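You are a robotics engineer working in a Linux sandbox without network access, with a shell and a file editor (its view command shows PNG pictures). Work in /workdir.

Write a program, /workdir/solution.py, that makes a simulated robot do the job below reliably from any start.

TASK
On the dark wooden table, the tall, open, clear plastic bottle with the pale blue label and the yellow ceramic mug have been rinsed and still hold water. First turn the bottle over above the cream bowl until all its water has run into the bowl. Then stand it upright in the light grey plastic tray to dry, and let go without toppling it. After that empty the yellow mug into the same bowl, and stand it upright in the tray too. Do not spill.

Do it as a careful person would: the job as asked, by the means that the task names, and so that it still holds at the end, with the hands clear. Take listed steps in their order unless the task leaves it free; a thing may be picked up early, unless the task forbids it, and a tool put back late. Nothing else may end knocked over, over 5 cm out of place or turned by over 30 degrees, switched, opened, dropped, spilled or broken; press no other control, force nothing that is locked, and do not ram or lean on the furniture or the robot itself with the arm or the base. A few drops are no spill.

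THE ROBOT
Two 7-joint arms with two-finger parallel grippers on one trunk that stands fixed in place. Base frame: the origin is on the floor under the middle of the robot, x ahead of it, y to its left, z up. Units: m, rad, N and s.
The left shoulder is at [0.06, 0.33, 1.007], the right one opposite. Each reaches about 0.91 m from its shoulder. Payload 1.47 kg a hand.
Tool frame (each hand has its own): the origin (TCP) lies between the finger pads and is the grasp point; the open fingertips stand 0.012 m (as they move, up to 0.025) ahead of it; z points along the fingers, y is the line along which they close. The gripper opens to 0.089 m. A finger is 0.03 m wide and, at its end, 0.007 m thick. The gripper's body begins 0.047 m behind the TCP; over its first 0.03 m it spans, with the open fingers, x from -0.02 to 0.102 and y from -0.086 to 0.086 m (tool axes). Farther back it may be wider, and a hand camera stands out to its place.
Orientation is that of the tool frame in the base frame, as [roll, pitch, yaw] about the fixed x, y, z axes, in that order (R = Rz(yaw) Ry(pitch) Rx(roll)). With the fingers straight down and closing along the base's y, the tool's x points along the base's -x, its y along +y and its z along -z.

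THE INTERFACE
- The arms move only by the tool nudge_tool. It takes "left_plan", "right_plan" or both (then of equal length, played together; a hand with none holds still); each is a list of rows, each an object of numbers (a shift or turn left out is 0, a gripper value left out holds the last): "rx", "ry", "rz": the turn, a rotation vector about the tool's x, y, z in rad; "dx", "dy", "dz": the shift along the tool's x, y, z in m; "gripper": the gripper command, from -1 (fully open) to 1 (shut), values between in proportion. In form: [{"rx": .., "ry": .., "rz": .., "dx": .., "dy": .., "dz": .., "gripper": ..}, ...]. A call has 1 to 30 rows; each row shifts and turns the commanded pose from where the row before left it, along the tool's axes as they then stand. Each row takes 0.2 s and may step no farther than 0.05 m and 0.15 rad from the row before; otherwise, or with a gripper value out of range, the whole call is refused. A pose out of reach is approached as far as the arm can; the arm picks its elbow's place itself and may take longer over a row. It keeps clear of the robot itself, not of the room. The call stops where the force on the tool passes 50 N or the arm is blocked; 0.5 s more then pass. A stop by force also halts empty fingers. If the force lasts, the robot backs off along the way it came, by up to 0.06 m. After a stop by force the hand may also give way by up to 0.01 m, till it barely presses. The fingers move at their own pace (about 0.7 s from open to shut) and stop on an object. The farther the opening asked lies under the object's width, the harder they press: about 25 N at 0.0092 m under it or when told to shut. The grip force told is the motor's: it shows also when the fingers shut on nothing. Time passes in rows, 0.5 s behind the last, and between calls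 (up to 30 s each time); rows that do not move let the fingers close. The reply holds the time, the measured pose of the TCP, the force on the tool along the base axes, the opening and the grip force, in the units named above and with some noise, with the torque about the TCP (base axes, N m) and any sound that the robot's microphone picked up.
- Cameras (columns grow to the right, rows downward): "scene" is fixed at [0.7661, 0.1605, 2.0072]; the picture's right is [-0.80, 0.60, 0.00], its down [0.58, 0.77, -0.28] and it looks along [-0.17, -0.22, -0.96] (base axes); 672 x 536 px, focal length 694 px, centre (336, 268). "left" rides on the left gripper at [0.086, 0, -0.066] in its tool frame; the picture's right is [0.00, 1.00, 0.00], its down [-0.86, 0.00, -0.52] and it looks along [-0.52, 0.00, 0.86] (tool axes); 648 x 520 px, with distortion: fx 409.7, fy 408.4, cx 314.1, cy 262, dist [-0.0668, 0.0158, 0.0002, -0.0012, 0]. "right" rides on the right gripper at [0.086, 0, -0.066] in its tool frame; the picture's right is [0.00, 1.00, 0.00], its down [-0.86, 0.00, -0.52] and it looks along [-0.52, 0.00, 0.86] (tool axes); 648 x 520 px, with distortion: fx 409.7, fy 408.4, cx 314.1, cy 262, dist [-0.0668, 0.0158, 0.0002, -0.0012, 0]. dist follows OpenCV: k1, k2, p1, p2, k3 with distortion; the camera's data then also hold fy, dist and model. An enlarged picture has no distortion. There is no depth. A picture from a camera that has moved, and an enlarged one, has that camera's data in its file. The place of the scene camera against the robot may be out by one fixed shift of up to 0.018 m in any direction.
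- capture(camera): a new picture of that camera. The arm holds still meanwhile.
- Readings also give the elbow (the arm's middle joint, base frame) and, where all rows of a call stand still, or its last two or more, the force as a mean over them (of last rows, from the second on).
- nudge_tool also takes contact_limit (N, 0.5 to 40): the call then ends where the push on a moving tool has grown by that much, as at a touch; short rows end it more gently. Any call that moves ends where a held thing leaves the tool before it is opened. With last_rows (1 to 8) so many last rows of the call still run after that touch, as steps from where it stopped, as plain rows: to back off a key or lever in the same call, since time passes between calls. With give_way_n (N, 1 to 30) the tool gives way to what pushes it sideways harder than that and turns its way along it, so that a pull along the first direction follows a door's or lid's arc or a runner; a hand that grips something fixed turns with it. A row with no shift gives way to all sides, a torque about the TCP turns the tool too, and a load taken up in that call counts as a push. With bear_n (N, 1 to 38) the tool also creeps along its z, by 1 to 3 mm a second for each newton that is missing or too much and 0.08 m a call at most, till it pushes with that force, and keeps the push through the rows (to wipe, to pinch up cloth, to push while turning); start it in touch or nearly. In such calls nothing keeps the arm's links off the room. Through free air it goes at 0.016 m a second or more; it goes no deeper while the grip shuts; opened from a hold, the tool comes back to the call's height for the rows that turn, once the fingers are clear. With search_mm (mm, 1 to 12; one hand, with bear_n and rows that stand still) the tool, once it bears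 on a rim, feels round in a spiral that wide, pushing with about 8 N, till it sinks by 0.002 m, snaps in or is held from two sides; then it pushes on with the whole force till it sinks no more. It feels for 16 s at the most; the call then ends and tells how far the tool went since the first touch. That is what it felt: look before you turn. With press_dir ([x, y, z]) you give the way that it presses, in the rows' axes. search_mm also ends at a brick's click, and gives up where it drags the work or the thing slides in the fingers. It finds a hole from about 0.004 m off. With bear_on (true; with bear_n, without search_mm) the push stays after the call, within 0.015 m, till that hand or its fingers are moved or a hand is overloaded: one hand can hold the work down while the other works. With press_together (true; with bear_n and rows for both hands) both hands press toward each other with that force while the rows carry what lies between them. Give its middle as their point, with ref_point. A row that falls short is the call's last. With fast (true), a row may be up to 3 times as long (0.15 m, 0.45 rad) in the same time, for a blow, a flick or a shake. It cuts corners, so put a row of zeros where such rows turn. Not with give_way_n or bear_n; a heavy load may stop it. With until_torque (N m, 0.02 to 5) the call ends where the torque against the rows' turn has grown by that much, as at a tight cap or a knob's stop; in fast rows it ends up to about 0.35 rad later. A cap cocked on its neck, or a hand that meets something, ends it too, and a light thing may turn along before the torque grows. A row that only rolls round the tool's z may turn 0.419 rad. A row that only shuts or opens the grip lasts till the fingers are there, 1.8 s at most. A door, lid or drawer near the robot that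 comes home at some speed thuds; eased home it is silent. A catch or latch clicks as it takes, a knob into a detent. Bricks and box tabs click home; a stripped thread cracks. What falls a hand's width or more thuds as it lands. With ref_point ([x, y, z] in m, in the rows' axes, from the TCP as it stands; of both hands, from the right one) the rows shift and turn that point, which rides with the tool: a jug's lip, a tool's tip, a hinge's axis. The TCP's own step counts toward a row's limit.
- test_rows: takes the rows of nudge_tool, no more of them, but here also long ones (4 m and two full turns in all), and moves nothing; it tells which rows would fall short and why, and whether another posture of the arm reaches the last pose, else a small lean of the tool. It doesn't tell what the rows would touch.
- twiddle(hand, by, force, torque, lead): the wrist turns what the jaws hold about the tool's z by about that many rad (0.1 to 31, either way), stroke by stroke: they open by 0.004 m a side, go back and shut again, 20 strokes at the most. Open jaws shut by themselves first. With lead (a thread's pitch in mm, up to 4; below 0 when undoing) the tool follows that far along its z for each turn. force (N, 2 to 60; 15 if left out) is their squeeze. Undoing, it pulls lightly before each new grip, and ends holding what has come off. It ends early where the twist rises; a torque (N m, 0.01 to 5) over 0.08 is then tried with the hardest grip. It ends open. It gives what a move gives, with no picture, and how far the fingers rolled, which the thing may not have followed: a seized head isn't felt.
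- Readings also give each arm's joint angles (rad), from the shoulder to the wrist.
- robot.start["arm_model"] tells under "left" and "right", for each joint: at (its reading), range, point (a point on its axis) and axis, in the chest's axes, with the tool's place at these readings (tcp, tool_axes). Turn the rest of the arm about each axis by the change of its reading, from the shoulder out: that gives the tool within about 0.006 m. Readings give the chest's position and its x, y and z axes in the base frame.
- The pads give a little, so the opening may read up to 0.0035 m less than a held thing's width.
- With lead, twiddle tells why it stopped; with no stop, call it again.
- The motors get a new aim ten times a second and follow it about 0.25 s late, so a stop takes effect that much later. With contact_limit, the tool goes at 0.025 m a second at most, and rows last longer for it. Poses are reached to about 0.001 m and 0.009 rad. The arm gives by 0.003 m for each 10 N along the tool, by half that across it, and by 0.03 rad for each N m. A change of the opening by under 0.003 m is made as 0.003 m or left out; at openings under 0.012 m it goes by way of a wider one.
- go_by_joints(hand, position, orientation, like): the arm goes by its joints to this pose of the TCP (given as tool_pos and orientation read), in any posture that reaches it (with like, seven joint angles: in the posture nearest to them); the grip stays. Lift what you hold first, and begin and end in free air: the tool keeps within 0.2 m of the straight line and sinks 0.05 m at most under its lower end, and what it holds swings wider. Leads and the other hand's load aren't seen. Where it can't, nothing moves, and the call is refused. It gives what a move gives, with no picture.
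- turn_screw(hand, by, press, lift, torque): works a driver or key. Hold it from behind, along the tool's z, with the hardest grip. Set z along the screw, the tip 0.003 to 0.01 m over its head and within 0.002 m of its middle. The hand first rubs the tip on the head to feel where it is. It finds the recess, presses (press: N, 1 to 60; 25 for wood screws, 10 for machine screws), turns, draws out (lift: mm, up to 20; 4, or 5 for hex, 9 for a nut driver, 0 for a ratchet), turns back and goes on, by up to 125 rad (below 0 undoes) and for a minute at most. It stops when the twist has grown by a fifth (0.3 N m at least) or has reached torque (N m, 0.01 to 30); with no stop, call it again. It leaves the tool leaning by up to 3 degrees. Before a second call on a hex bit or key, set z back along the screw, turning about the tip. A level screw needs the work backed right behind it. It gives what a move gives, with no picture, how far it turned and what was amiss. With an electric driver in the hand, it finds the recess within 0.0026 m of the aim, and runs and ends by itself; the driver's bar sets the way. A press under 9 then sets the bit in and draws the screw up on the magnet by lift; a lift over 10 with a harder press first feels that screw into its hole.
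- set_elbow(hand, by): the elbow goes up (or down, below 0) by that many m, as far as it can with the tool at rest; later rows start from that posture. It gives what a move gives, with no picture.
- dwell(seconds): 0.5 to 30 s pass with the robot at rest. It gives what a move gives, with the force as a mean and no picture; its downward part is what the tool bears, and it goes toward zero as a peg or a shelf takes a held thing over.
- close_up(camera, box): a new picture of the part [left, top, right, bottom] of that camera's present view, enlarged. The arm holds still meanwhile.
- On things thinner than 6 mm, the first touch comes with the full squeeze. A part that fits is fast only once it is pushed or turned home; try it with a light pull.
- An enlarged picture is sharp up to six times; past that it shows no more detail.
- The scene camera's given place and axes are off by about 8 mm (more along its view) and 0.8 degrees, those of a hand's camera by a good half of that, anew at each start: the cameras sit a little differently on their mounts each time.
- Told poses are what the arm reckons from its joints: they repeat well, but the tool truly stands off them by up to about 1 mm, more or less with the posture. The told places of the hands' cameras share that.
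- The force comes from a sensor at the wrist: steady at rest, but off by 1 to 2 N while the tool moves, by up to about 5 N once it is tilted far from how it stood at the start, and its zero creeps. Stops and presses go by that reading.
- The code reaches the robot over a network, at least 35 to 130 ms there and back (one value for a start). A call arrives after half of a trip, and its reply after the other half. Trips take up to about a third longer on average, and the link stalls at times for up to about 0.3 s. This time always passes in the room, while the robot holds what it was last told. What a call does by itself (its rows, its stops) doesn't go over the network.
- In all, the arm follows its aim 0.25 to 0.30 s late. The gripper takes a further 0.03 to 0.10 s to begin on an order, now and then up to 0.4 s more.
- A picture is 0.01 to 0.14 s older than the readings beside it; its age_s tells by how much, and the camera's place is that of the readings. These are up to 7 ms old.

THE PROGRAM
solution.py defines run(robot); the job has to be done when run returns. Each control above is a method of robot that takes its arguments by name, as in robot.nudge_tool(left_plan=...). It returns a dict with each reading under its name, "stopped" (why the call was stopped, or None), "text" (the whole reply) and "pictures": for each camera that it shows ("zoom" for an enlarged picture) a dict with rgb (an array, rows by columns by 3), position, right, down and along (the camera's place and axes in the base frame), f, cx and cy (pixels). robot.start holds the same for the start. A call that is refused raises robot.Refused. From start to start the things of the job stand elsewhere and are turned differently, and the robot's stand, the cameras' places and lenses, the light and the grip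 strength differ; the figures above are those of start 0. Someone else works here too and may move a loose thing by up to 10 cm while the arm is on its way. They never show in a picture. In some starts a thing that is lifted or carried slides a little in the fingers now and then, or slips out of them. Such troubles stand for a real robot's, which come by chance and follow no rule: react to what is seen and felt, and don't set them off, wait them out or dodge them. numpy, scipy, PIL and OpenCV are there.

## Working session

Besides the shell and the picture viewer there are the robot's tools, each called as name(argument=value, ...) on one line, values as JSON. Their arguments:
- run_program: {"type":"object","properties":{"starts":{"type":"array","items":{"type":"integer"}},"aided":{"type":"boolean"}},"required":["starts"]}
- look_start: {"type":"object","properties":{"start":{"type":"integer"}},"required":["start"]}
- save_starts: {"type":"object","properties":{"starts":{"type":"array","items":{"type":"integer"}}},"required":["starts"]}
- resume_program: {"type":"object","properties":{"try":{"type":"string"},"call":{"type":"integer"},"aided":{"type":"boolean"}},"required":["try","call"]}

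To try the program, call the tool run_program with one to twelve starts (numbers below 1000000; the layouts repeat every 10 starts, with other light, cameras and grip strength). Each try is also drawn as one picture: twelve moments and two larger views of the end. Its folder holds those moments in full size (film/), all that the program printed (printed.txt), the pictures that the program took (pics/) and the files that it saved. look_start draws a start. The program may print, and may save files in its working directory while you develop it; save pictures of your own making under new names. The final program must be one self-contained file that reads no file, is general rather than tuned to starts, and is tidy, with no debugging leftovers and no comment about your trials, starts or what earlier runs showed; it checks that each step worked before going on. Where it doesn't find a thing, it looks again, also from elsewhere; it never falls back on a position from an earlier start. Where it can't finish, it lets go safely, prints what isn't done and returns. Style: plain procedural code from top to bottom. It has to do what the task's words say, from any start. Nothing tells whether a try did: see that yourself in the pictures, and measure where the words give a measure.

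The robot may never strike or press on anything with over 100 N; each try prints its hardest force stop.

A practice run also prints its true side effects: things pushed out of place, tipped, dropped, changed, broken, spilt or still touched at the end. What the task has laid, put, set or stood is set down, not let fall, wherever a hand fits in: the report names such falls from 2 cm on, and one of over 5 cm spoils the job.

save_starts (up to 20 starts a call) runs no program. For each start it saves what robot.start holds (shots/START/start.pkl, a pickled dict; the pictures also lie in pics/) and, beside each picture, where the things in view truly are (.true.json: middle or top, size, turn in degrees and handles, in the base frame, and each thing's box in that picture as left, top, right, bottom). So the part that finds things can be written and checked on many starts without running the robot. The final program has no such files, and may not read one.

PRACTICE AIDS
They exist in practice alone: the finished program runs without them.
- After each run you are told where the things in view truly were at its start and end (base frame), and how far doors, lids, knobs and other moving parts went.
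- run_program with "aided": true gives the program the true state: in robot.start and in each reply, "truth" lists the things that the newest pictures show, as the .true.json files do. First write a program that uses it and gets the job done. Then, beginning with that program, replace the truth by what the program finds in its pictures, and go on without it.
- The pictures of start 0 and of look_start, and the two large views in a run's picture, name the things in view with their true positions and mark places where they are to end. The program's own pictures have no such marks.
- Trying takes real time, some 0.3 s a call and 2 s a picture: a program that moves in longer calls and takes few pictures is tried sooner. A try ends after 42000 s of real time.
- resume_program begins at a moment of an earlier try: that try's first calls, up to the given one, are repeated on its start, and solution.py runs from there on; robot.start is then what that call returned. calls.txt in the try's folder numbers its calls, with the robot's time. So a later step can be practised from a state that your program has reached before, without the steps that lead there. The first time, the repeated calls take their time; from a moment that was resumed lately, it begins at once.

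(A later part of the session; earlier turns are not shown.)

View /workdir/view/s1.png

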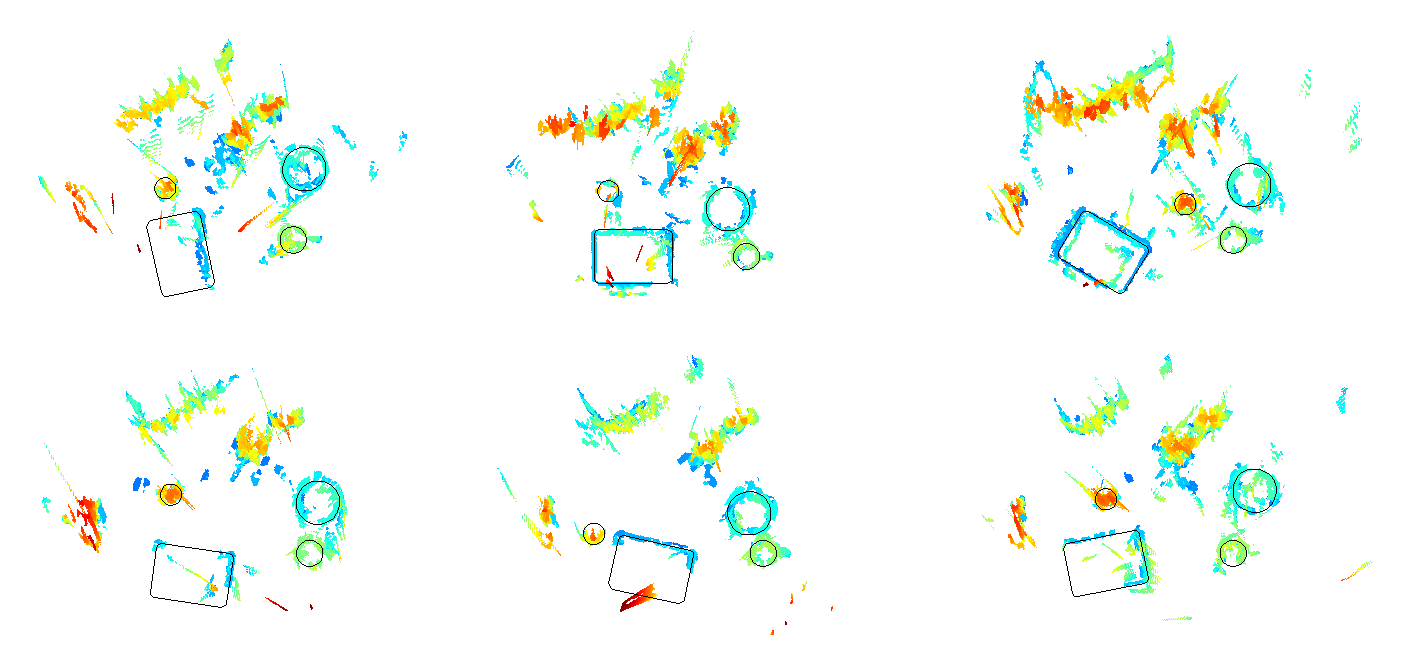

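```bash
cd /workdir/dev && ls -la && cat p1_geom.py
```

```text
total 108
drwxr-xr-x 2 agent agent  4096 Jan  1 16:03 .
drwxr-xr-x 8 agent agent  4096 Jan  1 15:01 ..
-rw-r--r-- 1 agent agent  2176 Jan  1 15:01 e1.py
-rw-r--r-- 1 agent agent   820 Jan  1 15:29 e2.py
-rw-r--r-- 1 agent agent   929 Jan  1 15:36 e3.py
-rw-r--r-- 1 agent agent  2050 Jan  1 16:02 fitshape.py
-rw-r--r-- 1 agent agent  1553 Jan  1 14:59 kin.py
-rw-r--r-- 1 agent agent  2164 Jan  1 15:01 lib.py
-rw-r--r-- 1 agent agent  1989 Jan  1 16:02 off.py
-rw-r--r-- 1 agent agent  8060 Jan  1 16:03 p1_geom.py
-rw-r--r-- 1 agent agent  2699 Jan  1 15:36 p2_move.py
-rw-r--r-- 1 agent agent 13207 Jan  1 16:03 p3_see.py
-rw-r--r-- 1 agent agent   892 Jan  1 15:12 sheet.py
-rw-r--r-- 1 agent agent   684 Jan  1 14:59 t1.py
-rw-r--r-- 1 agent agent   706 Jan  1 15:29 t2.py
-rw-r--r-- 1 agent agent   928 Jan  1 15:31 t3.py
-rw-r--r-- 1 agent agent   692 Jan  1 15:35 t4.py
-rw-r--r-- 1 agent agent  1484 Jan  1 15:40 t5.py
-rw-r--r-- 1 agent agent  1060 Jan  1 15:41 t6.py
-rw-r--r-- 1 agent agent  1016 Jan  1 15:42 t7.py
-rw-r--r-- 1 agent agent   593 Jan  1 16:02 t8.py
-rw-r--r-- 1 agent agent   764 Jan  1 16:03 t9.py
"""Empty the bottle and then the mug into the bowl, and stand each of them in the tray."""

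import cv2
import numpy as np
from scipy.optimize import least_squares
from scipy.spatial.transform import Rotation

TABLE_Z = 0.95
UP = np.array([0.0, 0.0, 1.0])
HANDS = ("left", "right")
OUTWARD = {"left": 1.0, "right": -1.0}
FULL_OPENING = 0.089

# Round things, as (radius, height) from the foot to the top.
PROFILE = {
    "bottle": [(0.0305, 0.0), (0.0315, 0.003), (0.0315, 0.153), (0.024, 0.175), (0.016, 0.198), (0.015, 0.218)],
    "mug": [(0.035, 0.0), (0.037, 0.005), (0.039, 0.092), (0.037, 0.095)],
    "bowl": [(0.03, 0.0), (0.051, 0.014), (0.058, 0.032), (0.065, 0.053), (0.064, 0.056)],
}
HANDLE = [(0.039, 0.022), (0.066, 0.026), (0.078, 0.042), (0.078, 0.07), (0.068, 0.085), (0.039, 0.085)]
TRAY_HALF = np.array([0.1165, 0.082])
TRAY_HEIGHT, TRAY_FLOOR, TRAY_CORNER, TRAY_TAPER = 0.035, 0.004, 0.018, 0.018
NECK_RING = (0.016, 0.197)

# How each vessel is held (height of the grip, dip of the fingers, how far the grip stays short
# of the axis) and between which tilts it pours.
GRIP = {"bottle": (0.10, 0.10, 0.0), "mug": (0.066, 0.30, 0.004)}
FLOW = {"bottle": np.radians([80, 125, 155]), "mug": np.radians([55, 100, 120])}


class Trouble(Exception):
    """A step did not work."""


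# ---------------------------------------------------------------- geometry

def turn(vector):
    """Rotation matrices for rotation vectors."""
    vector = np.array(vector, float)
    return Rotation.from_rotvec(vector.reshape(-1, 3)).as_matrix().reshape(vector.shape + (3,))


def turn_vector(matrix):
    return Rotation.from_matrix(matrix.reshape(-1, 3, 3)).as_rotvec().reshape(matrix.shape[:-1])


def frame(position=(0, 0, 0), rotation=np.eye(3)):
    """4 x 4 poses; positions and rotations may be stacked."""
    position = np.asarray(position, float)
    pose = np.zeros(np.broadcast_shapes(position.shape[:-1], rotation.shape[:-2]) + (4, 4))
    pose[..., :3, :3], pose[..., :3, 3], pose[..., 3, 3] = rotation, position, 1.0
    return pose


def upright(position, yaw):
    return frame(position, turn(np.multiply.outer(yaw, UP)))


def raised(pose, by):
    return frame(np.multiply.outer(by, UP)) @ pose


def carried(pose, points):
    """Points given in the frame of a pose, in the base frame."""
    return points @ np.swapaxes(pose[..., :3, :3], -1, -2) + pose[..., None, :3, 3]


def heading(vector):
    return np.arctan2(vector[..., 1], vector[..., 0])


def wrapped(angle):
    return (angle + np.pi) % (2 * np.pi) - np.pi


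def blend(start, end, share):
    """The poses at the given shares of the way from start to end."""
    start, end, share = start[..., None, :, :], end[..., None, :, :], np.asarray(share)[:, None]
    swing = turn_vector(np.swapaxes(start[..., :3, :3], -1, -2) @ end[..., :3, :3])
    position = start[..., :3, 3] + share * (end[..., :3, 3] - start[..., :3, 3])
    return frame(position, start[..., :3, :3] @ turn(share * swing))


def leg(start, end, steps):
    return blend(start, end, np.arange(1, steps + 1) / steps)


def level_hand(position, yaw, dip):
    """A tool pose with the camera on top and the fingers dipping a little below the level."""
    along_x = np.array([[0.0, 0, 1], [0, -1, 0], [1, 0, 0]])
    return upright(position, yaw) @ frame(rotation=turn([0, dip, 0]) @ along_x)


# ---------------------------------------------------------------- shapes

def circle(radius, height, count):
    angle = np.linspace(0, 2 * np.pi, count, endpoint=False)
    return np.column_stack([radius * np.cos(angle), radius * np.sin(angle), np.full(count, height)])


BALL = np.vstack([circle(np.cos(angle), np.sin(angle), 10) for angle in np.linspace(-1.3, 1.3, 6)])


def box(*spans, step=0.012):
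    """Points on the faces of a box."""
    lines = [np.linspace(low, high, int(np.ceil((high - low) / step)) + 1) for low, high in spans]
    points = np.stack(np.meshgrid(*lines), -1).reshape(-1, 3)
    return points[(np.isclose(points, points.min(0)) | np.isclose(points, points.max(0))).any(1)]


def vessel_points(name):
    radius, height = np.array(PROFILE[name]).T
    points = [circle(np.interp(z, height, radius), z, 20) for z in np.linspace(0, height[-1], 14)]
    points.append(circle(radius[0] / 2, 0.0, 8))
    if name == "mug":
        points += [np.linspace([a[0], y, a[1]], [b[0], y, b[1]], 4)
                   for a, b in zip(HANDLE, HANDLE[1:]) for y in (-0.006, 0.006)]
    return np.vstack(points)


def hand_parts(opening):
    """The convex parts of a hand, as points in its tool frame."""
    finger = box((-0.015, 0.015), (opening / 2, opening / 2 + 0.012), (-0.04, 0.041 - 0.32 * opening))
    lever = box((-0.008, 0.008), (0.04, 0.06 + 0.3 * opening), (-0.09, -0.045))
    return [finger, finger * [1, -1, 1], lever, lever * [1, -1, 1],
            box((-0.027, 0.027), (-0.051, 0.051), (-0.1, -0.047), step=0.018),
            box((-0.036, 0.036), (-0.052, 0.052), (-0.18, -0.1), step=0.022),
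            box((-0.056, -0.03), (-0.017, 0.017), (-0.122, -0.083), step=0.014),
            box((0.07, 0.11), (-0.014, 0.014), (-0.1, -0.066), step=0.014),
            np.vstack([circle(0.04, z, 12) for z in np.linspace(-0.29, -0.19, 6)])]


# ---------------------------------------------------------------- the arms

def arm_model(start, hand):
    model = {key: np.array(value, float) for key, value in start["arm_model"][hand].items()}
    chest = frame(start["chest position"], np.array(start["chest axes"]).T)
    model["point"] = carried(chest, model["point"])
    model["axis"] = model["axis"] @ chest[:3, :3].T / np.linalg.norm(model["axis"], axis=1)[:, None]
    model["tool"] = chest @ frame(model["tcp"], turn(turn_vector(model["tool_axes"].T)))
    return model


def forward(arm, joints):
    """The tool's pose, and a point and the direction of each joint's axis."""
    motion, points, axes = frame(np.zeros(joints.shape[:-1] + (3,))), [], []
    for i, (point, axis) in enumerate(zip(arm["point"], arm["axis"])):
        points.append(motion[..., :3, :3] @ point + motion[..., :3, 3])
        axes.append(motion[..., :3, :3] @ axis)
        rotation = turn((joints[..., i, None] - arm["at"][i]) * axis)
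        motion = motion @ frame(point - rotation @ point, rotation)
    return motion @ arm["tool"], np.stack(points, -2), np.stack(axes, -2)


def rehearse(arm, joints, paths):
    """The joint angles along each of many tool paths, and how far the tool misses each path."""
    joints = np.broadcast_to(joints, (len(paths), 7))
    track, miss = [], np.zeros(len(paths))
    for goal in np.swapaxes(paths, 0, 1):
        for _ in range(4):
            tool, points, axes = forward(arm, joints)
            error = np.hstack([goal[:, :3, 3] - tool[:, :3, 3],
                               0.3 * turn_vector(goal[:, :3, :3] @ np.swapaxes(tool[:, :3, :3], 1, 2))])
            effect = np.concatenate([np.cross(axes, tool[:, None, :3, 3] - points), 0.3 * axes], 2)
            normal = np.swapaxes(effect, 1, 2) @ effect + 1e-4 * np.eye(6)
            step = (effect @ np.linalg.solve(normal, error[..., None]))[..., 0]
            joints = joints + step / np.maximum(1.0, np.abs(step).max(1, keepdims=True) / 0.25)
        track.append(joints)
        miss = np.maximum(miss, np.linalg.norm(error, axis=1))
    return np.stack(track, 1), miss


def joint_room(arm, track):
    """The least angle that is left, on each track, to a joint's limit or to a straight elbow."""
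    low, high = arm["range"].T.copy()
    low[3] = 0.55
    return np.minimum(track - low, high - track).min((1, 2))


def arm_balls(arm, joints):
    """The middles and radii of balls that cover the arm from the elbow to the wrist."""
    _, points, axes = forward(arm, joints)
    elbow, wrist = points[..., 3, :], points[..., 5, :]
    middles = [elbow] + [wrist - back * axes[..., 4, :] for back in (0.3, 0.22, 0.15, 0.08)]
    middles += [wrist + side * axes[..., 5, :] for side in (-0.035, 0.035)]
    return np.stack(middles, -2), np.array([0.08, 0.065, 0.06, 0.075, 0.08, 0.05, 0.05])
```

```bash
cd /workdir/dev && cat p2_move.py && cat p3_see.py
```

```text
# ---------------------------------------------------------------- moving

def tool_pose(world, hand):
    reading = world["reading"]
    return frame(reading[hand + "_tool_pos"], Rotation.from_euler("xyz", reading[hand + "_orientation"]).as_matrix())


def joints_of(world, hand):
    return np.array(world["reading"][hand + "_joint angles"])


def rows_between(poses):
    steps = np.linalg.inv(poses[:-1]) @ poses[1:]
    values = np.hstack([steps[:, :3, 3], turn_vector(steps[:, :3, :3])])
    return [dict(zip(("dx", "dy", "dz", "rx", "ry", "rz"), map(float, row))) for row in values]


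def paced(poses, speed, spin):
    """One pose for each row of a smooth run through the given ones, at so many m and rad a second."""
    steps = np.linalg.inv(poses[:-1]) @ poses[1:]
    seconds = np.maximum(np.linalg.norm(steps[:, :3, 3], axis=1) / speed,
                         np.linalg.norm(turn_vector(steps[:, :3, :3]), axis=1) / spin)
    clock = np.concatenate([[0.0], np.cumsum(seconds + 1e-6)])
    pace = np.convolve(np.ones(int(np.ceil(clock[-1] / 0.2))), np.ones(3))
    places = np.interp(np.cumsum(pace) / pace.sum() * clock[-1], clock, np.arange(len(poses)))
    indices = np.minimum(places.astype(int), len(poses) - 2)
    return np.array([blend(poses[i], poses[i + 1], [place - i])[0] for i, place in zip(indices, places)])


def nudge(world, hand, rows, **options):
    world["reading"] = world["robot"].nudge_tool(**{hand + "_plan": rows}, **options)
    return world["reading"]["stopped"]


def move(world, hand, path, speed=0.15, spin=0.5):
    """Go through free air along a path, or to a single pose."""
    poses = paced(np.concatenate([tool_pose(world, hand)[None], path.reshape(-1, 4, 4)]), speed, spin)
    for part in np.array_split(poses, int(np.ceil(len(poses) / 30))):
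        stopped = nudge(world, hand, rows_between(np.concatenate([tool_pose(world, hand)[None], part])))
        error = np.linalg.inv(tool_pose(world, hand)) @ part[-1]
        if stopped or np.linalg.norm(error[:3, 3]) > 0.008 or np.linalg.norm(turn_vector(error[:3, :3])) > 0.06:
            raise Trouble(f"the {hand} hand did not get through: {stopped or 'it fell short'}")


def home_pose(hand):
    """Where a hand waits: above the table's near edge, with its camera on the table."""
    return level_hand([0.42, 0.29 * OUTWARD[hand], 1.36], -0.3 * OUTWARD[hand], 0.5)


def go_home(world, hand):
    arm = world["arms"][hand]
    unwound = np.array([0.15, -0.85, -0.1, 2.1, 0.2, 0.85, -0.3])
    goal = rehearse(arm, unwound, leg(forward(arm, unwound)[0], home_pose(hand), 4)[None])[0][0, -1]
    move(world, hand, forward(arm, np.linspace(joints_of(world, hand), goal, 30)[1:])[0], 0.2, 0.6)


# ---------------------------------------------------------------- seeing

# Weights on the logarithms of red, green and blue that take the wood to 0 and a thing to about 1.
COLOUR = {"bottle": (-2.2, 0.0, 2.2), "mug": (0.3, 0.9, -1.2), "bowl": (-0.4, 0.3, 1.0), "tray": (-0.9, 0.2, 1.2)}
REACH_AREA = ((0.36, 1.02), (-0.6, 0.66))


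def project(view, points):
    local = (points - view["pose"][:3, 3]) @ view["pose"][:3, :3]
    return local[..., :2] / np.maximum(local[..., 2:], 0.005) * np.diag(view["lens"])[:2] + view["lens"][:2, 2]


def sample(image, pixels):
    """The image's values at these pixels; NaN outside it."""
    flat = np.float32(pixels.reshape(-1, pixels.shape[-2], 2))
    values = cv2.remap(image, flat, None, cv2.INTER_LINEAR, borderValue=(np.nan,) * 3)
    return values.reshape(pixels.shape[:-1] + image.shape[2:])


def shadow_of(view, parts):
    """The pixels that convex parts cover."""
    mask = np.zeros(view["rgb"].shape[:2], np.uint8)
    for part in parts:
        ahead = part[(part - view["pose"][:3, 3]) @ view["pose"][:3, 2] > 0.025]
        if len(ahead):
            cv2.fillConvexPoly(mask, cv2.convexHull(np.int32(project(view, ahead))), 1)
    return mask


def robot_parts(world, hand):
    parts = [carried(tool_pose(world, hand), part) for part in hand_parts(world["reading"][hand + "_opening"])]
    return parts + [middle + radius * BALL for middle, radius in zip(*arm_balls(world["arms"][hand], joints_of(world, hand)))]


def look(world, camera):
    """A new picture without distortion. Its tint is its colour against the wood's; NaN where the robot hides it."""
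    picture = world["robot"].capture(camera=camera)["pictures"][camera]
    lens = np.array([[picture["f"], 0, picture["cx"]], [0, picture.get("fy", picture["f"]), picture["cy"]], [0, 0, 1]])
    told = frame(picture["position"], np.column_stack([picture[axis] for axis in ("right", "down", "along")]))
    rgb = cv2.undistort(picture["rgb"], lens, np.array(picture.get("dist", np.zeros(5)), float))
    view = {"camera": camera, "rgb": rgb, "lens": lens, "told": told, "pose": told @ world["mount"][camera]}
    tint = cv2.GaussianBlur(np.log(np.float32(rgb) + 8), (0, 0), 0.7)
    hidden = shadow_of(view, robot_parts(world, "left") + robot_parts(world, "right"))
    tint[cv2.dilate(hidden, np.ones((11, 11), np.uint8)) > 0] = np.nan
    if camera not in world["wood"]:
        table = spots_in((0.55, 0.9), (-0.35, 0.4), 0.01)
        world["wood"][camera] = np.nanmedian(sample(tint, project(view, table)), 0)
    view["tint"] = tint - world["wood"][camera]
    return view


def spots_in(x_span, y_span, step):
    return np.stack(np.meshgrid(np.arange(*x_span, step), np.arange(*y_span, step), TABLE_Z), -1).reshape(-1, 3)


def body_points(name):
    """Points whose convex hull is a thing's outline."""
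    if name == "tray":
        rim = circle(TRAY_CORNER, TRAY_HEIGHT, 16) @ turn(UP * np.pi / 16)
        rim[:, :2] += np.sign(rim[:, :2]) * (TRAY_HALF - TRAY_CORNER)
        return np.vstack([rim, rim - 0.003 * UP, rim * [*(1 - TRAY_TAPER / TRAY_HALF), 0]])
    profile = PROFILE[name][:-1] if name == "bottle" else PROFILE[name]
    return np.vstack([circle(radius, height, 48) for radius, height in profile])


def outline(view, body, pose, count):
    """Evenly spread points of a convex body that lie on its outline, and the outline's normals there."""
    pixels = project(view, carried(pose, body))
    hull = cv2.convexHull(np.float32(pixels), returnPoints=False)[:, 0]
    edges = pixels[np.roll(hull, -1)] - pixels[hull]
    lengths = np.linalg.norm(edges, axis=1)
    ends = np.cumsum(lengths)
    along = (np.arange(count) + 0.5) / count * ends[-1]
    edge = np.searchsorted(ends, along)
    share = ((ends[edge] - along) / lengths[edge])[:, None]
    points = share * body[hull[edge]] + (1 - share) * body[np.roll(hull, -1)[edge]]
    return points, edges[edge, ::-1] * [1, -1] / lengths[edge, None]


def pixels_per_metre(view, points):
    return view["lens"][0, 0] / np.maximum((points - view["pose"][:3, 3]) @ view["pose"][:3, 2], 0.02)


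def outline_score(view, shade, points, normals, gap):
    """How well outlines (one in each row of points) part a thing's colour from its surroundings."""
    pixels = project(view, points)
    offset = (1 + gap * pixels_per_metre(view, points))[..., None] * normals
    inside, outside = sample(shade, pixels - offset), sample(shade, pixels + offset)
    step = np.minimum(np.clip(inside - outside, -0.3, 0.6), inside)
    return np.nansum(step, -1) / np.maximum(np.isfinite(step).sum(-1), 0.7 * len(normals))


def edge_offsets(shade, pixels, normals, reach):
    """How far along each normal the shade falls off, and by how much."""
    offsets = np.arange(-np.ceil(reach) - 2, np.ceil(reach) + 2.1, 0.25)
    profile = sample(shade, pixels[:, None] + offsets[:, None] * normals[:, None])
    fall, offsets = profile[:, :-12] - profile[:, 12:], offsets[6:-6]
    best = np.argmax(np.nan_to_num(fall) * np.exp(-0.5 * (offsets / reach) ** 2), 1)
    weights = np.maximum(np.nan_to_num(fall), 1e-3) ** 3 * (np.abs(offsets - offsets[best, None]) < 1.6)
    strength = np.where(np.isfinite(profile).all(1), fall[np.arange(len(best)), best], np.nan)
    return weights @ offsets / weights.sum(1), strength


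def fit_outline(view, shade, contour, pose, freedom, reach):
    """Fit a pose to the edges in a picture.

    contour gives the outline for a pose; each row of freedom is a shift and a turn, in the thing's own
    axes, that it may make. Returns the pose, the share of the outline in view and the share of that on an edge.
    """
    def moved(amounts):
        return pose @ frame((amounts @ freedom)[:3], turn((amounts @ freedom)[3:]))

    amounts = np.zeros(len(freedom))
    for span in (reach, reach / 2, reach / 3, 0.0):
        points, normals = contour(moved(amounts))
        placed = carried(moved(amounts), points)
        pixels, scale = project(view, placed), np.median(pixels_per_metre(view, placed))
        offsets, strength = edge_offsets(shade, pixels, normals, 2 + span * scale)
        weight = np.clip(np.nan_to_num(strength) / 0.3, 0, 1) * (strength > 0.08)
        edges = pixels + offsets[:, None] * normals

        def misses(amounts):
            return weight * ((project(view, carried(moved(amounts), points)) - edges) * normals).sum(1)

        amounts = least_squares(lambda amounts: np.append(misses(amounts), 0.3 * amounts), amounts,
                                loss="cauchy", f_scale=0.7 + span * scale / 4, max_nfev=12).x
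    on_edge = (weight > 0) & (np.abs(misses(amounts)) < weight * (0.9 + 0.0005 * scale))
    in_view = np.isfinite(strength)
    return moved(amounts), in_view.mean(), on_edge.sum() / max(in_view.sum(), 1)


def calibrate_hand_camera(world, hand, views):
    """Work out how the camera really sits on its mount, from where the open fingers show."""
    view, tool = views[-1], tool_pose(world, hand)
    brightest = np.max([np.float32(other["rgb"]) for other in views], 0).mean(2)
    shade = 0.5 + 2 * (world["wood"][hand].mean() - cv2.GaussianBlur(np.log(brightest + 8), (0, 0), 0.7))
    inner = world["reading"][hand + "_opening"] / 2
    pad = box((-0.015, 0.015), (inner, inner + 0.007), (-0.03, 0.012), step=0.05)

    def contour(pose):
        points, normals = map(np.vstack, zip(*[outline(view, pad * [1, side, 1], pose, 90) for side in (-1, 1)]))
        tips = points[:, 2] > np.where(points[:, 0] > 0, -0.003, -0.016)
        return points[tips], normals[tips]

    shifts = np.mgrid[-12:13, -12:13, -12:13].reshape(3, -1).T * 0.001
    points, normals = contour(tool)
    scores = outline_score(view, shade, carried(tool, points + shifts[:, None]), normals, 0.0005)
    seen, _, agreement = fit_outline(view, shade, contour, tool @ frame(shifts[scores.argmax()]), 0.01 * np.eye(6)[:3], 0.001)
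    if agreement > 0.5:
        world["mount"][hand] = frame((tool[:3, 3] - seen[:3, 3]) @ view["told"][:3, :3])
    for other in views:
        other["pose"] = other["told"] @ world["mount"][hand]
    return agreement


def shade_of(view, name):
    return view["tint"] @ np.float32(COLOUR[name])


def search(view, name, area, foot):
    """The likeliest places of an upright thing in an area of the table, best first."""
    shade, body, found = shade_of(view, name), body_points(name), []
    step = 0.008 if name == "tray" else 0.005
    tile = spots_in((-0.06, 0.059), (-0.06, 0.059), step) * [1, 1, 0]
    for middle in spots_in(*[(low + 0.06, high + 0.059) for low, high in area], 0.12) + (foot - TABLE_Z) * UP:
        if (middle - view["pose"][:3, 3]) @ view["pose"][:3, 2] < 0.06:
            continue
        best = []
        for pose in upright(middle, np.arange(0, np.pi, np.pi / 20) if name == "tray" else np.zeros(1)):
            points, normals = outline(view, body, pose, 48)
            scores = outline_score(view, shade, carried(pose, points) + tile[:, None], normals, 0.7 * step)
            best.append((scores.max(), frame(tile[scores.argmax()]) @ pose))
        found.append(max(best, key=lambda entry: entry[0]))
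    return [pose for score, pose in sorted(found, key=lambda entry: -entry[0])[:5] if score > 0.1]


def ring_shows(view, pose):
    """How much of the white ring round the bottle's neck shows; None if it is out of view."""
    light = view["tint"].mean(2)
    rings = np.array([circle(NECK_RING[0] + wider, NECK_RING[1], 36) for wider in np.linspace(-0.006, 0.006, 13)])
    values = sample(light, project(view, carried(pose, rings)))
    values = values[:, np.isfinite(values).all(0)]
    if values.shape[1] < 24:
        return None
    return np.mean(values[3:10].max(0) > np.maximum(values[:3].min(0), values[10:].min(0)) + 0.08)


def handle_yaw(view, pose):
    """The way that the mug's handle points; None if it does not show."""
    shade = np.clip(shade_of(view, "mug"), 0, 1) - 0.4
    shade[cv2.dilate(shadow_of(view, [carried(pose, body_points("mug"))]), np.ones((3, 3), np.uint8)) > 0] = np.nan
    bow = np.vstack([np.linspace([a[0], 0, a[1]], [b[0], 0, b[1]], 6) for a, b in zip(HANDLE, HANDLE[1:])])
    bow += 0.004 * (np.array([0.055, 0, 0.055]) - bow) / 0.03
    yaws = np.radians(np.arange(-180, 180, 2.0))
    scores = np.nansum(sample(shade, project(view, carried(upright(pose[:3, 3], yaws), bow))), 1) / len(bow)
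    best = yaws[scores.argmax()]
    weights = np.maximum(scores - 0.6 * scores.max(), 0) * (np.abs(wrapped(yaws - best)) < 0.5)
    return best + weights @ wrapped(yaws - best) / weights.sum() if scores.max() > 0.1 else None


def recognise(view, name, guess):
    """Fit a thing near a guessed pose. Returns how sure the fit is (0 to 1) and the pose."""
    body = body_points(name)
    freedom = np.diag([0.02, 0.02, 0, 0, 0, 0.2])[[0, 1, 5] if name == "tray" else [0, 1]]
    pose, in_view, agreement = fit_outline(view, shade_of(view, name), lambda pose: outline(view, body, pose, 120),
                                           guess, freedom, 0.006)
    points = outline(view, body, pose, 60)[0]
    inner = 0.88 * points + 0.12 * points.mean(0)
    filled = np.mean(sample(shade_of(view, name), project(view, carried(pose, inner))) > 0.4) / max(in_view, 0.01)
    sure = agreement * min(1.0, in_view / 0.6) * min(1.0, filled / 0.85)
    ring = ring_shows(view, pose) if name == "bottle" else None
    return sure * (1.0 if ring is None else min(1.0, 0.4 + ring)), pose


def raised_points(views):
    """Points of whatever stands up from the table, by matching the last view with the others, level by level."""
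    view, shape = views[-1], views[-1]["rgb"].shape[:2]
    eye, to_ray = view["pose"][:3, 3], view["pose"][:3, :3] @ np.linalg.inv(view["lens"])
    depths = 1 / np.linspace(1 / (eye[2] + 0.1), 1 / 0.17, 100)
    images = [cv2.GaussianBlur(other["tint"], (0, 0), 0.6) for other in views]
    costs = np.empty((len(depths),) + shape, np.float32)
    for level, depth in enumerate(depths):
        misfits = []
        for other, image in zip(views[:-1], images):
            across = np.eye(3) - np.outer(eye - other["pose"][:3, 3], UP) / depth
            warp = other["lens"] @ other["pose"][:3, :3].T @ across @ to_ray
            warped = cv2.warpPerspective(image, warp, shape[::-1], flags=cv2.INTER_LINEAR | cv2.WARP_INVERSE_MAP,
                                         borderValue=(np.nan,) * 3)
            misfit = cv2.transform(np.fmin(np.abs(warped - images[-1]), 0.25), np.full((1, 3), 1 / 3))
            misfits.append(cv2.blur(misfit, (11, 11)))
        costs[level] = np.mean(np.sort(misfits, 0)[:-1], 0)
    heights, best, least = eye[2] - depths, costs.argmin(0), costs.min(0)
    rival = np.where(np.abs(np.arange(len(depths))[:, None, None] - best) > 6, costs, 1).min(0)
    flat = costs[heights < TABLE_Z + 0.008].min(0)
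    sure = (np.minimum(flat, rival) > 1.25 * least + 0.006) & (least < 0.06) & (heights[best] > TABLE_Z + 0.015)
    levels = np.int16(np.where(sure, best, -1))
    cv2.filterSpeckles(levels, -1, 120, 1)
    rows, columns = np.nonzero(levels >= 0)
    rays = np.column_stack([columns, rows, np.ones(len(rows))]) @ to_ray.T
    return eye - rays * (depths[best[rows, columns]] / rays[:, 2])[:, None]
```

```bash
cd /workdir/dev && cat off.py && cat e3.py && cat t7.py && cat t9.py && cat sheet.py; ls /workdir/runs; nproc; free -g
```

```text
import pickle,time,glob,warnings,sys
for f in ['p1_geom.py','p2_move.py','p3_see.py']: exec(open('/workdir/dev/'+f).read())
np.set_printoptions(precision=4,suppress=True,linewidth=190)
START=pickle.load(open('/workdir/shots/0/start.pkl','rb'))
KEY={'bottle':'rubbing alcohol bottle','mug':'yellow mug','bowl':'prep bowl','tray':'takeout tray'}
class Fake:
    def capture(self,camera): return {'pictures':{camera:self.p}}
def new_world(): return dict(robot=Fake(),arms={h:arm_model(START,h) for h in HANDS},mount={c:np.eye(4) for c in ('left','right','scene')},wood={},things={})
def load(w,f,cam):
    P,tr,rd=pickle.load(open(f,'rb')); w['robot'].p=P; w['reading']=rd; v=look(w,cam); v['truth']=tr; return v
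def true_pose(tr,name):
    for t in tr:
        if t['name']==KEY[name]: return upright([t['centre'][0],t['centre'][1],t['foot_top_z'][0]],np.radians(t['yaw']))@frame([-0.0195*(name=='mug'),0,0])
def draw(im,view,name,pose,col=(255,0,255),k=1):
    pts,_=outline(view,body_points(name),pose,80)
    for u in project(view,carried(pose,pts)): cv2.circle(im,(int(round((u[0]+.5)*k-.5)),int(round((u[1]+.5)*k-.5))),1,col,-1)
def survey_views(i):
    w=new_world(); V={}
    for h in HANDS:
        V[h]=[load(w,f'/workdir/runs/006_start{i}/{h}{k}.pkl',h) for k in range(3)]
        w['agree'+h]=calibrate_hand_camera(w,h,V[h])
    V['scene']=[load(w,f'/workdir/runs/006_start{i}/scene.pkl','scene')]
    return w,V

def crop(view,name,pose,size=330,extra=None):
    px=project(view,carried(pose,body_points(name))); c=(px.min(0)+px.max(0))/2; half=(px.max(0)-px.min(0)).max()/2*1.3; k=size/2/half
    M=np.array([[k,0,size/2-k*c[0]],[0,k,size/2-k*c[1]]]); im=cv2.warpAffine(view['rgb'],M,(size,size),flags=cv2.INTER_CUBIC)[...,::-1].copy()
    pts=outline(view,body_points(name),pose,50)[0]
    if extra is not None: pts=np.vstack([pts,extra])
    for u in project(view,carried(pose,pts)): cv2.circle(im,tuple(int(round(x)) for x in M@[u[0],u[1],1]),1,(255,0,255),-1)
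    return im
import pickle
def snap(world,cam,name):
    r=world['robot'].capture(camera=cam); p=r['pictures'][cam]
    cv2.imwrite(name+'.png',p['rgb'][...,::-1]); pickle.dump((p,r.get('truth'),{k:v for k,v in world['reading'].items() if k!='pictures'}),open(name+'.pkl','wb'))
def run(robot):
    world=dict(robot=robot,reading=robot.start,arms={h:arm_model(robot.start,h) for h in HANDS})
    for h in HANDS: go_home(world,h)
    for h in HANDS:
        for k,dy in enumerate([-0.04,0.04,0]):
            move(world,h,home_pose(h)@frame([0,dy,0])); snap(world,h,f'{h}{k}')
    snap(world,'scene','scene')
    r=robot.test_rows(left_plan=[dict(dz=0.1),dict(dz=0.7),dict(dz=-0.7)]); print({k:v for k,v in r.items() if k!='truth'})
    r=robot.test_rows(left_plan=[dict(dz=0.1),dict(dz=0.05)]); print({k:v for k,v in r.items() if k!='truth'})
    r=robot.test_rows(left_plan=[dict(dy=0.1)]*7); print({k:v for k,v in r.items() if k!='truth'})
exec(open('off.py').read())
E={}
for i in range(20,30):
    w,V=survey_views(i)
    print(i,*[f"{h} {w['agree'+h]:.2f} {w['mount'][h][:3,3]*1000}" for h in HANDS])
    tr=V['scene'][0]['truth']
    for cam in V:
        v=V[cam][-1]; line=''
        for n in KEY:
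            t0=time.time(); res=sorted([recognise(v,n,g) for g in search(v,n,REACH_AREA,TABLE_Z)],key=lambda e:-e[0]); T=true_pose(tr,n)
            good=[r for r in res if np.linalg.norm(r[1][:2,3]-T[:2,3])<0.05]; bad=[r[0] for r in res if np.linalg.norm(r[1][:2,3]-T[:2,3])>=0.05]
            if good:
                e=(good[0][1][:2,3]-T[:2,3])*1000; line+=f' | {n} {good[0][0]:.2f}/{max(bad+[0]):.2f} {e[0]:5.1f} {e[1]:5.1f}'
                if n=='mug': y=handle_yaw(v,good[0][1]); line+=' h%s'%(None if y is None else round(np.degrees(y)))
                if n=='tray': line+=' y%.1f'%np.degrees(wrapped(2*(heading(good[0][1][:3,0])-heading(T[:3,0])))/2)
            else: line+=f' | {n} none/{max(bad+[0]):.2f}'
        print('  ',cam[0],line)
exec(open('off.py').read())
ims=[]
for i in [20,22,23,25,28,29]:
    w,V=survey_views(i); t0=time.time(); H=np.zeros((330,470))
    for h in HANDS:
        P=raised_points(V[h]); c=((P[:,:2]-[0.3,-0.7])/0.003).astype(int); ok=(c>=0).all(1)&(c<H.shape).all(1)
        np.maximum.at(H,tuple(c[ok].T),P[ok,2]-TABLE_Z)
    print(time.time()-t0)
    im=cv2.applyColorMap(np.clip(np.sqrt(H/0.35)*255,0,255).astype('u1'),cv2.COLORMAP_JET); im[H==0]=255
    for n in KEY:
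        T=true_pose(V['scene'][0]['truth'],n); b=((carried(T,body_points(n))[:,:2]-[0.3,-0.7])/0.003).astype('i4')[:,::-1]
        cv2.polylines(im,[cv2.convexHull(b.copy())],True,(0,0,0))
    ims.append(im[::-1,::-1])
cv2.imwrite('../view/s1.png',np.vstack([np.hstack(ims[:3]),np.hstack(ims[3:])]))
import sys
from PIL import Image, ImageDraw
def sheet(out,files,cols=2,scale=1.0):
    ims=[]
    for f in files:
        crop=None;rot=False
        if '@' in f:
            f,c=f.split('@'); 
            if c=='r': rot=True
            else: crop=[int(x) for x in c.split(',')]
        im=Image.open(f).convert('RGB')
        if crop: im=im.crop(crop)
        if rot: im=im.rotate(180)
        im=im.resize((int(im.width*scale),int(im.height*scale)),Image.LANCZOS)
        ImageDraw.Draw(im).text((3,3),'/'.join(f.split('/')[-2:]),fill=(255,0,255)); ims.append(im)
    w=max(i.width for i in ims);h=max(i.height for i in ims)
    W=Image.new('RGB',(w*cols,h*((len(ims)+cols-1)//cols)))
    for j,i in enumerate(ims): W.paste(i,((j%cols)*w,(j//cols)*h))
    W.save(out)
if __name__=='__main__':
    sheet('/workdir/view/'+sys.argv[1]+'.png',sys.argv[4:],int(sys.argv[2]),float(sys.argv[3]))
002_start1
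003_start1
004_start1
005_start1
006_start20
006_start21
006_start22
006_start23
006_start24
006_start25
006_start26
006_start27
006_start28
006_start29
2
               total        used        free      shared  buff/cache   available
Mem:               3           0           3           0           0           3
Swap:              0           0           0
```

```bash
cd /workdir/dev && time python t7.py
```

```text
20 left 0.98 [ 0.0312  0.0499 -9.0242] right 0.99 [ 3.7003 -6.637   1.9382]
   l  | bottle 0.84/0.19   0.9  -2.6 | mug 0.89/0.39  -1.7   0.7 hNone | bowl 0.78/0.33  -1.6  -2.7 | tray 0.51/0.33   0.4  -0.9 y-0.3
   r  | bottle 0.94/0.17   4.2   2.4 | mug 0.77/0.48  -1.1  -1.1 h-90 | bowl 0.98/0.39   2.3  -0.0 | tray 0.76/0.43   3.2   2.5 y-0.2
   s  | bottle 1.00/0.25  -8.7  13.7 | mug 0.92/0.38  -9.2  18.3 hNone | bowl 1.00/0.42  -8.8  14.4 | tray 1.00/0.31  -8.8  14.7 y0.0
21 left 0.83 [2.0339 3.0561 8.7664] right 0.99 [-1.744   1.3763 -2.0648]
   l  | bottle 0.86/0.43   6.5  -0.1 | mug 0.95/0.30   1.8   5.9 hNone | bowl 0.99/0.28   2.9   0.9 | tray none/0.30
   r  | bottle 0.95/0.08  -2.3   4.3 | mug 0.79/0.38  -6.3   0.7 h-90 | bowl 1.00/0.32  -4.4   2.0 | tray 0.78/0.38  -2.6   4.3 y-0.5
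   s  | bottle 0.91/0.19  -9.0   6.2 | mug 0.63/0.45 -11.1   4.8 hNone | bowl 0.83/0.36 -12.3  -0.1 | tray 0.79/0.47 -11.5   4.8 y-0.6
22 left 0.94 [1.7565 2.6823 8.3611] right 0.96 [ 4.1038  2.6347 12.0671]
   l  | bottle 0.82/0.31   0.2   3.5 | mug 0.95/0.42  -1.0   9.1 hNone | bowl 1.00/0.29  -1.9   6.4 | tray 0.99/0.45  -0.4   4.1 y-0.1
   r  | bottle 0.47/0.22   2.0   6.6 | mug 0.85/0.45  -1.5  -0.0 h-91 | bowl 0.98/0.31   1.0   2.1 | tray 0.53/0.21   0.9   4.9 y-0.0
   s  | bottle 1.00/0.49  -6.3   5.4 | mug 0.68/0.09 -10.6   5.4 h-91 | bowl 0.67/0.33  -8.8  -0.3 | tray 0.78/0.34  -8.8   7.8 y-0.5
23 left 0.84 [  0.3962  -0.9236 -10.7464] right 1.00 [ 0.0463 -2.5466  3.6337]
   l  | bottle 0.88/0.16   1.4   3.8 | mug 0.93/0.41   1.2   9.8 hNone | bowl 0.80/0.23   0.2   8.3 | tray 1.00/0.43   1.7   3.5 y0.3
   r  | bottle 0.35/0.15  13.7   8.1 | mug 0.75/0.56  -3.3  -5.0 hNone | bowl 1.00/0.40  -1.4  -4.3 | tray 0.69/0.40   3.4  -6.0 y-0.1
   s  | bottle 1.00/0.60   0.3  16.4 | mug 0.62/0.43   0.3  17.3 h-89 | bowl 0.84/0.28   2.0  14.7 | tray 0.54/0.32  -1.2  18.8 y0.0
24 left 0.74 [ 0.7856  2.2515 -9.5539] right 0.99 [2.5319 1.4095 9.2162]
   l  | bottle 0.80/0.20   2.5  -1.8 | mug 0.91/0.39  -0.3   1.5 hNone | bowl 1.00/0.32   0.4  -1.8 | tray 0.71/0.33   1.4  -1.1 y0.0
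   r  | bottle 0.50/0.16   7.5   4.1 | mug 0.81/0.40   0.8  -0.7 h-90 | bowl 0.99/0.37   4.7   0.3 | tray 0.60/0.44   5.4   3.0 y-0.1
   s  | bottle 1.00/0.47  -7.0 -13.2 | mug 0.88/0.50   4.8  -8.4 h-88 | bowl 1.00/0.32   1.5 -10.6 | tray 1.00/0.40  -2.2 -17.6 y1.3
25 left 0.72 [ 3.2052 -3.6686  1.4423] right 0.98 [-1.0675  1.507  -8.3235]
   l  | bottle 0.60/0.42   9.4   1.8 | mug 0.90/0.37   4.0   2.9 hNone | bowl 0.86/0.34   6.7  -1.8 | tray 0.86/0.51   4.0   1.6 y0.3
   r  | bottle 0.86/0.14  -9.5 -11.3 | mug 0.77/0.45  -8.3  -5.9 hNone | bowl 1.00/0.37  -6.8  -3.9 | tray 0.67/0.56  -6.5  -7.0 y0.9
   s  | bottle 1.00/0.29  -4.8 -16.4 | mug 0.80/0.31 -10.5 -21.5 h-90 | bowl 1.00/0.29  -7.8 -25.5 | tray 0.80/0.45  -9.1 -14.4 y-0.1
26 left 0.93 [ 1.873  -2.1832  2.7793] right 0.99 [6.3976 4.8975 8.3438]
   l  | bottle 0.86/0.50   3.6   0.7 | mug 0.90/0.44   3.0   2.0 hNone | bowl 0.84/0.29   4.0   0.1 | tray 1.00/0.51   2.2   0.0 y0.3
   r  | bottle 0.94/0.29   0.5   0.7 | mug 0.82/0.49  -2.5  -2.1 h-90 | bowl 0.99/0.23   0.6   0.2 | tray 0.35/0.38   0.3   2.1 y-0.3
   s  | bottle 0.92/0.23  10.9  12.2 | mug 0.89/0.42   9.2  12.3 hNone | bowl 1.00/0.29  12.1  11.0 | tray 1.00/0.21   9.3   9.7 y0.4
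27 left 0.65 [-0.5484 -0.093   4.8043] right 0.93 [-1.4067  2.9674 -5.8325]
   l  | bottle 0.58/0.46   6.7   3.8 | mug 0.89/0.42   4.7   3.7 hNone | bowl 0.94/0.33   6.7   1.2 | tray 0.82/0.42   3.3   4.0 y0.2
   r  | bottle 0.63/0.36   3.6   2.1 | mug 0.86/0.27  -3.2  -0.7 h-88 | bowl 0.95/0.36   0.2  -0.2 | tray 0.93/0.22   2.7   2.6 y-0.5
   s  | bottle 1.00/0.30 -17.3  -7.2 | mug 0.88/0.52 -12.4   1.7 hNone | bowl 1.00/0.41 -14.7  -2.5 | tray 0.99/0.30 -14.6  -8.0 y0.1
28 left 0.65 [-0.9945 -4.0804 -5.8467] right 0.99 [ 0.9752 -3.2083  4.8601]
   l  | bottle 0.70/0.42   3.2   3.2 | mug 0.82/0.34   3.4  -1.8 hNone | bowl 0.69/0.26   5.0  -1.6 | tray 0.89/0.42   0.9  -0.7 y-0.6
   r  | bottle none/0.40 | mug 0.77/0.39  -7.9  -5.6 hNone | bowl 0.92/0.36  -2.1  -2.3 | tray 0.97/0.18   0.4  -0.8 y-0.4
   s  | bottle 1.00/0.21   2.6   8.3 | mug 0.74/0.00   4.3  10.1 hNone | bowl 1.00/0.34   4.7   5.3 | tray 1.00/0.41   3.4   7.5 y-0.2
29 left 0.71 [ 3.0172 -1.3412 -3.1264] right 0.95 [-1.4775 -0.6389  0.2153]
   l  | bottle 0.82/0.42   8.3  -1.1 | mug 0.91/0.28   7.5  -2.7 hNone | bowl 0.72/0.30  10.7  -6.6 | tray 0.97/0.35   6.1  -2.5 y-0.1
   r  | bottle 0.61/0.42   3.8   5.4 | mug 0.70/0.44  -2.3   0.3 h-90 | bowl 1.00/0.26   1.6   1.7 | tray 0.88/0.30   1.4   4.2 y-0.7
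   s  | bottle 1.00/0.25  -2.3   4.7 | mug 0.91/0.31  -2.1   9.1 hNone | bowl 1.00/0.33  -2.5   3.9 | tray 1.00/0.21  -0.9   4.3 y-0.3
real	1m5.820s
user	1m2.802s
sys	0m1.346s
```

```bash
cd /workdir/dev && python sheet.py s2 3 0.8 ../runs/006_start20/left2.png ../runs/006_start20/right2.png ../runs/006_start20/scene.png ../runs/006_start28/left2.png ../runs/006_start28/right2.png ../runs/006_start28/scene.png; ls ../runs/006_start20
```

```text
calls.txt
film
film.png
left0.pkl
left0.png
left1.pkl
left1.png
left2.pkl
left2.png
pics
printed.txt
right0.pkl
right0.png
right1.pkl
right1.png
right2.pkl
right2.png
scene.pkl
scene.png
solution.py
```

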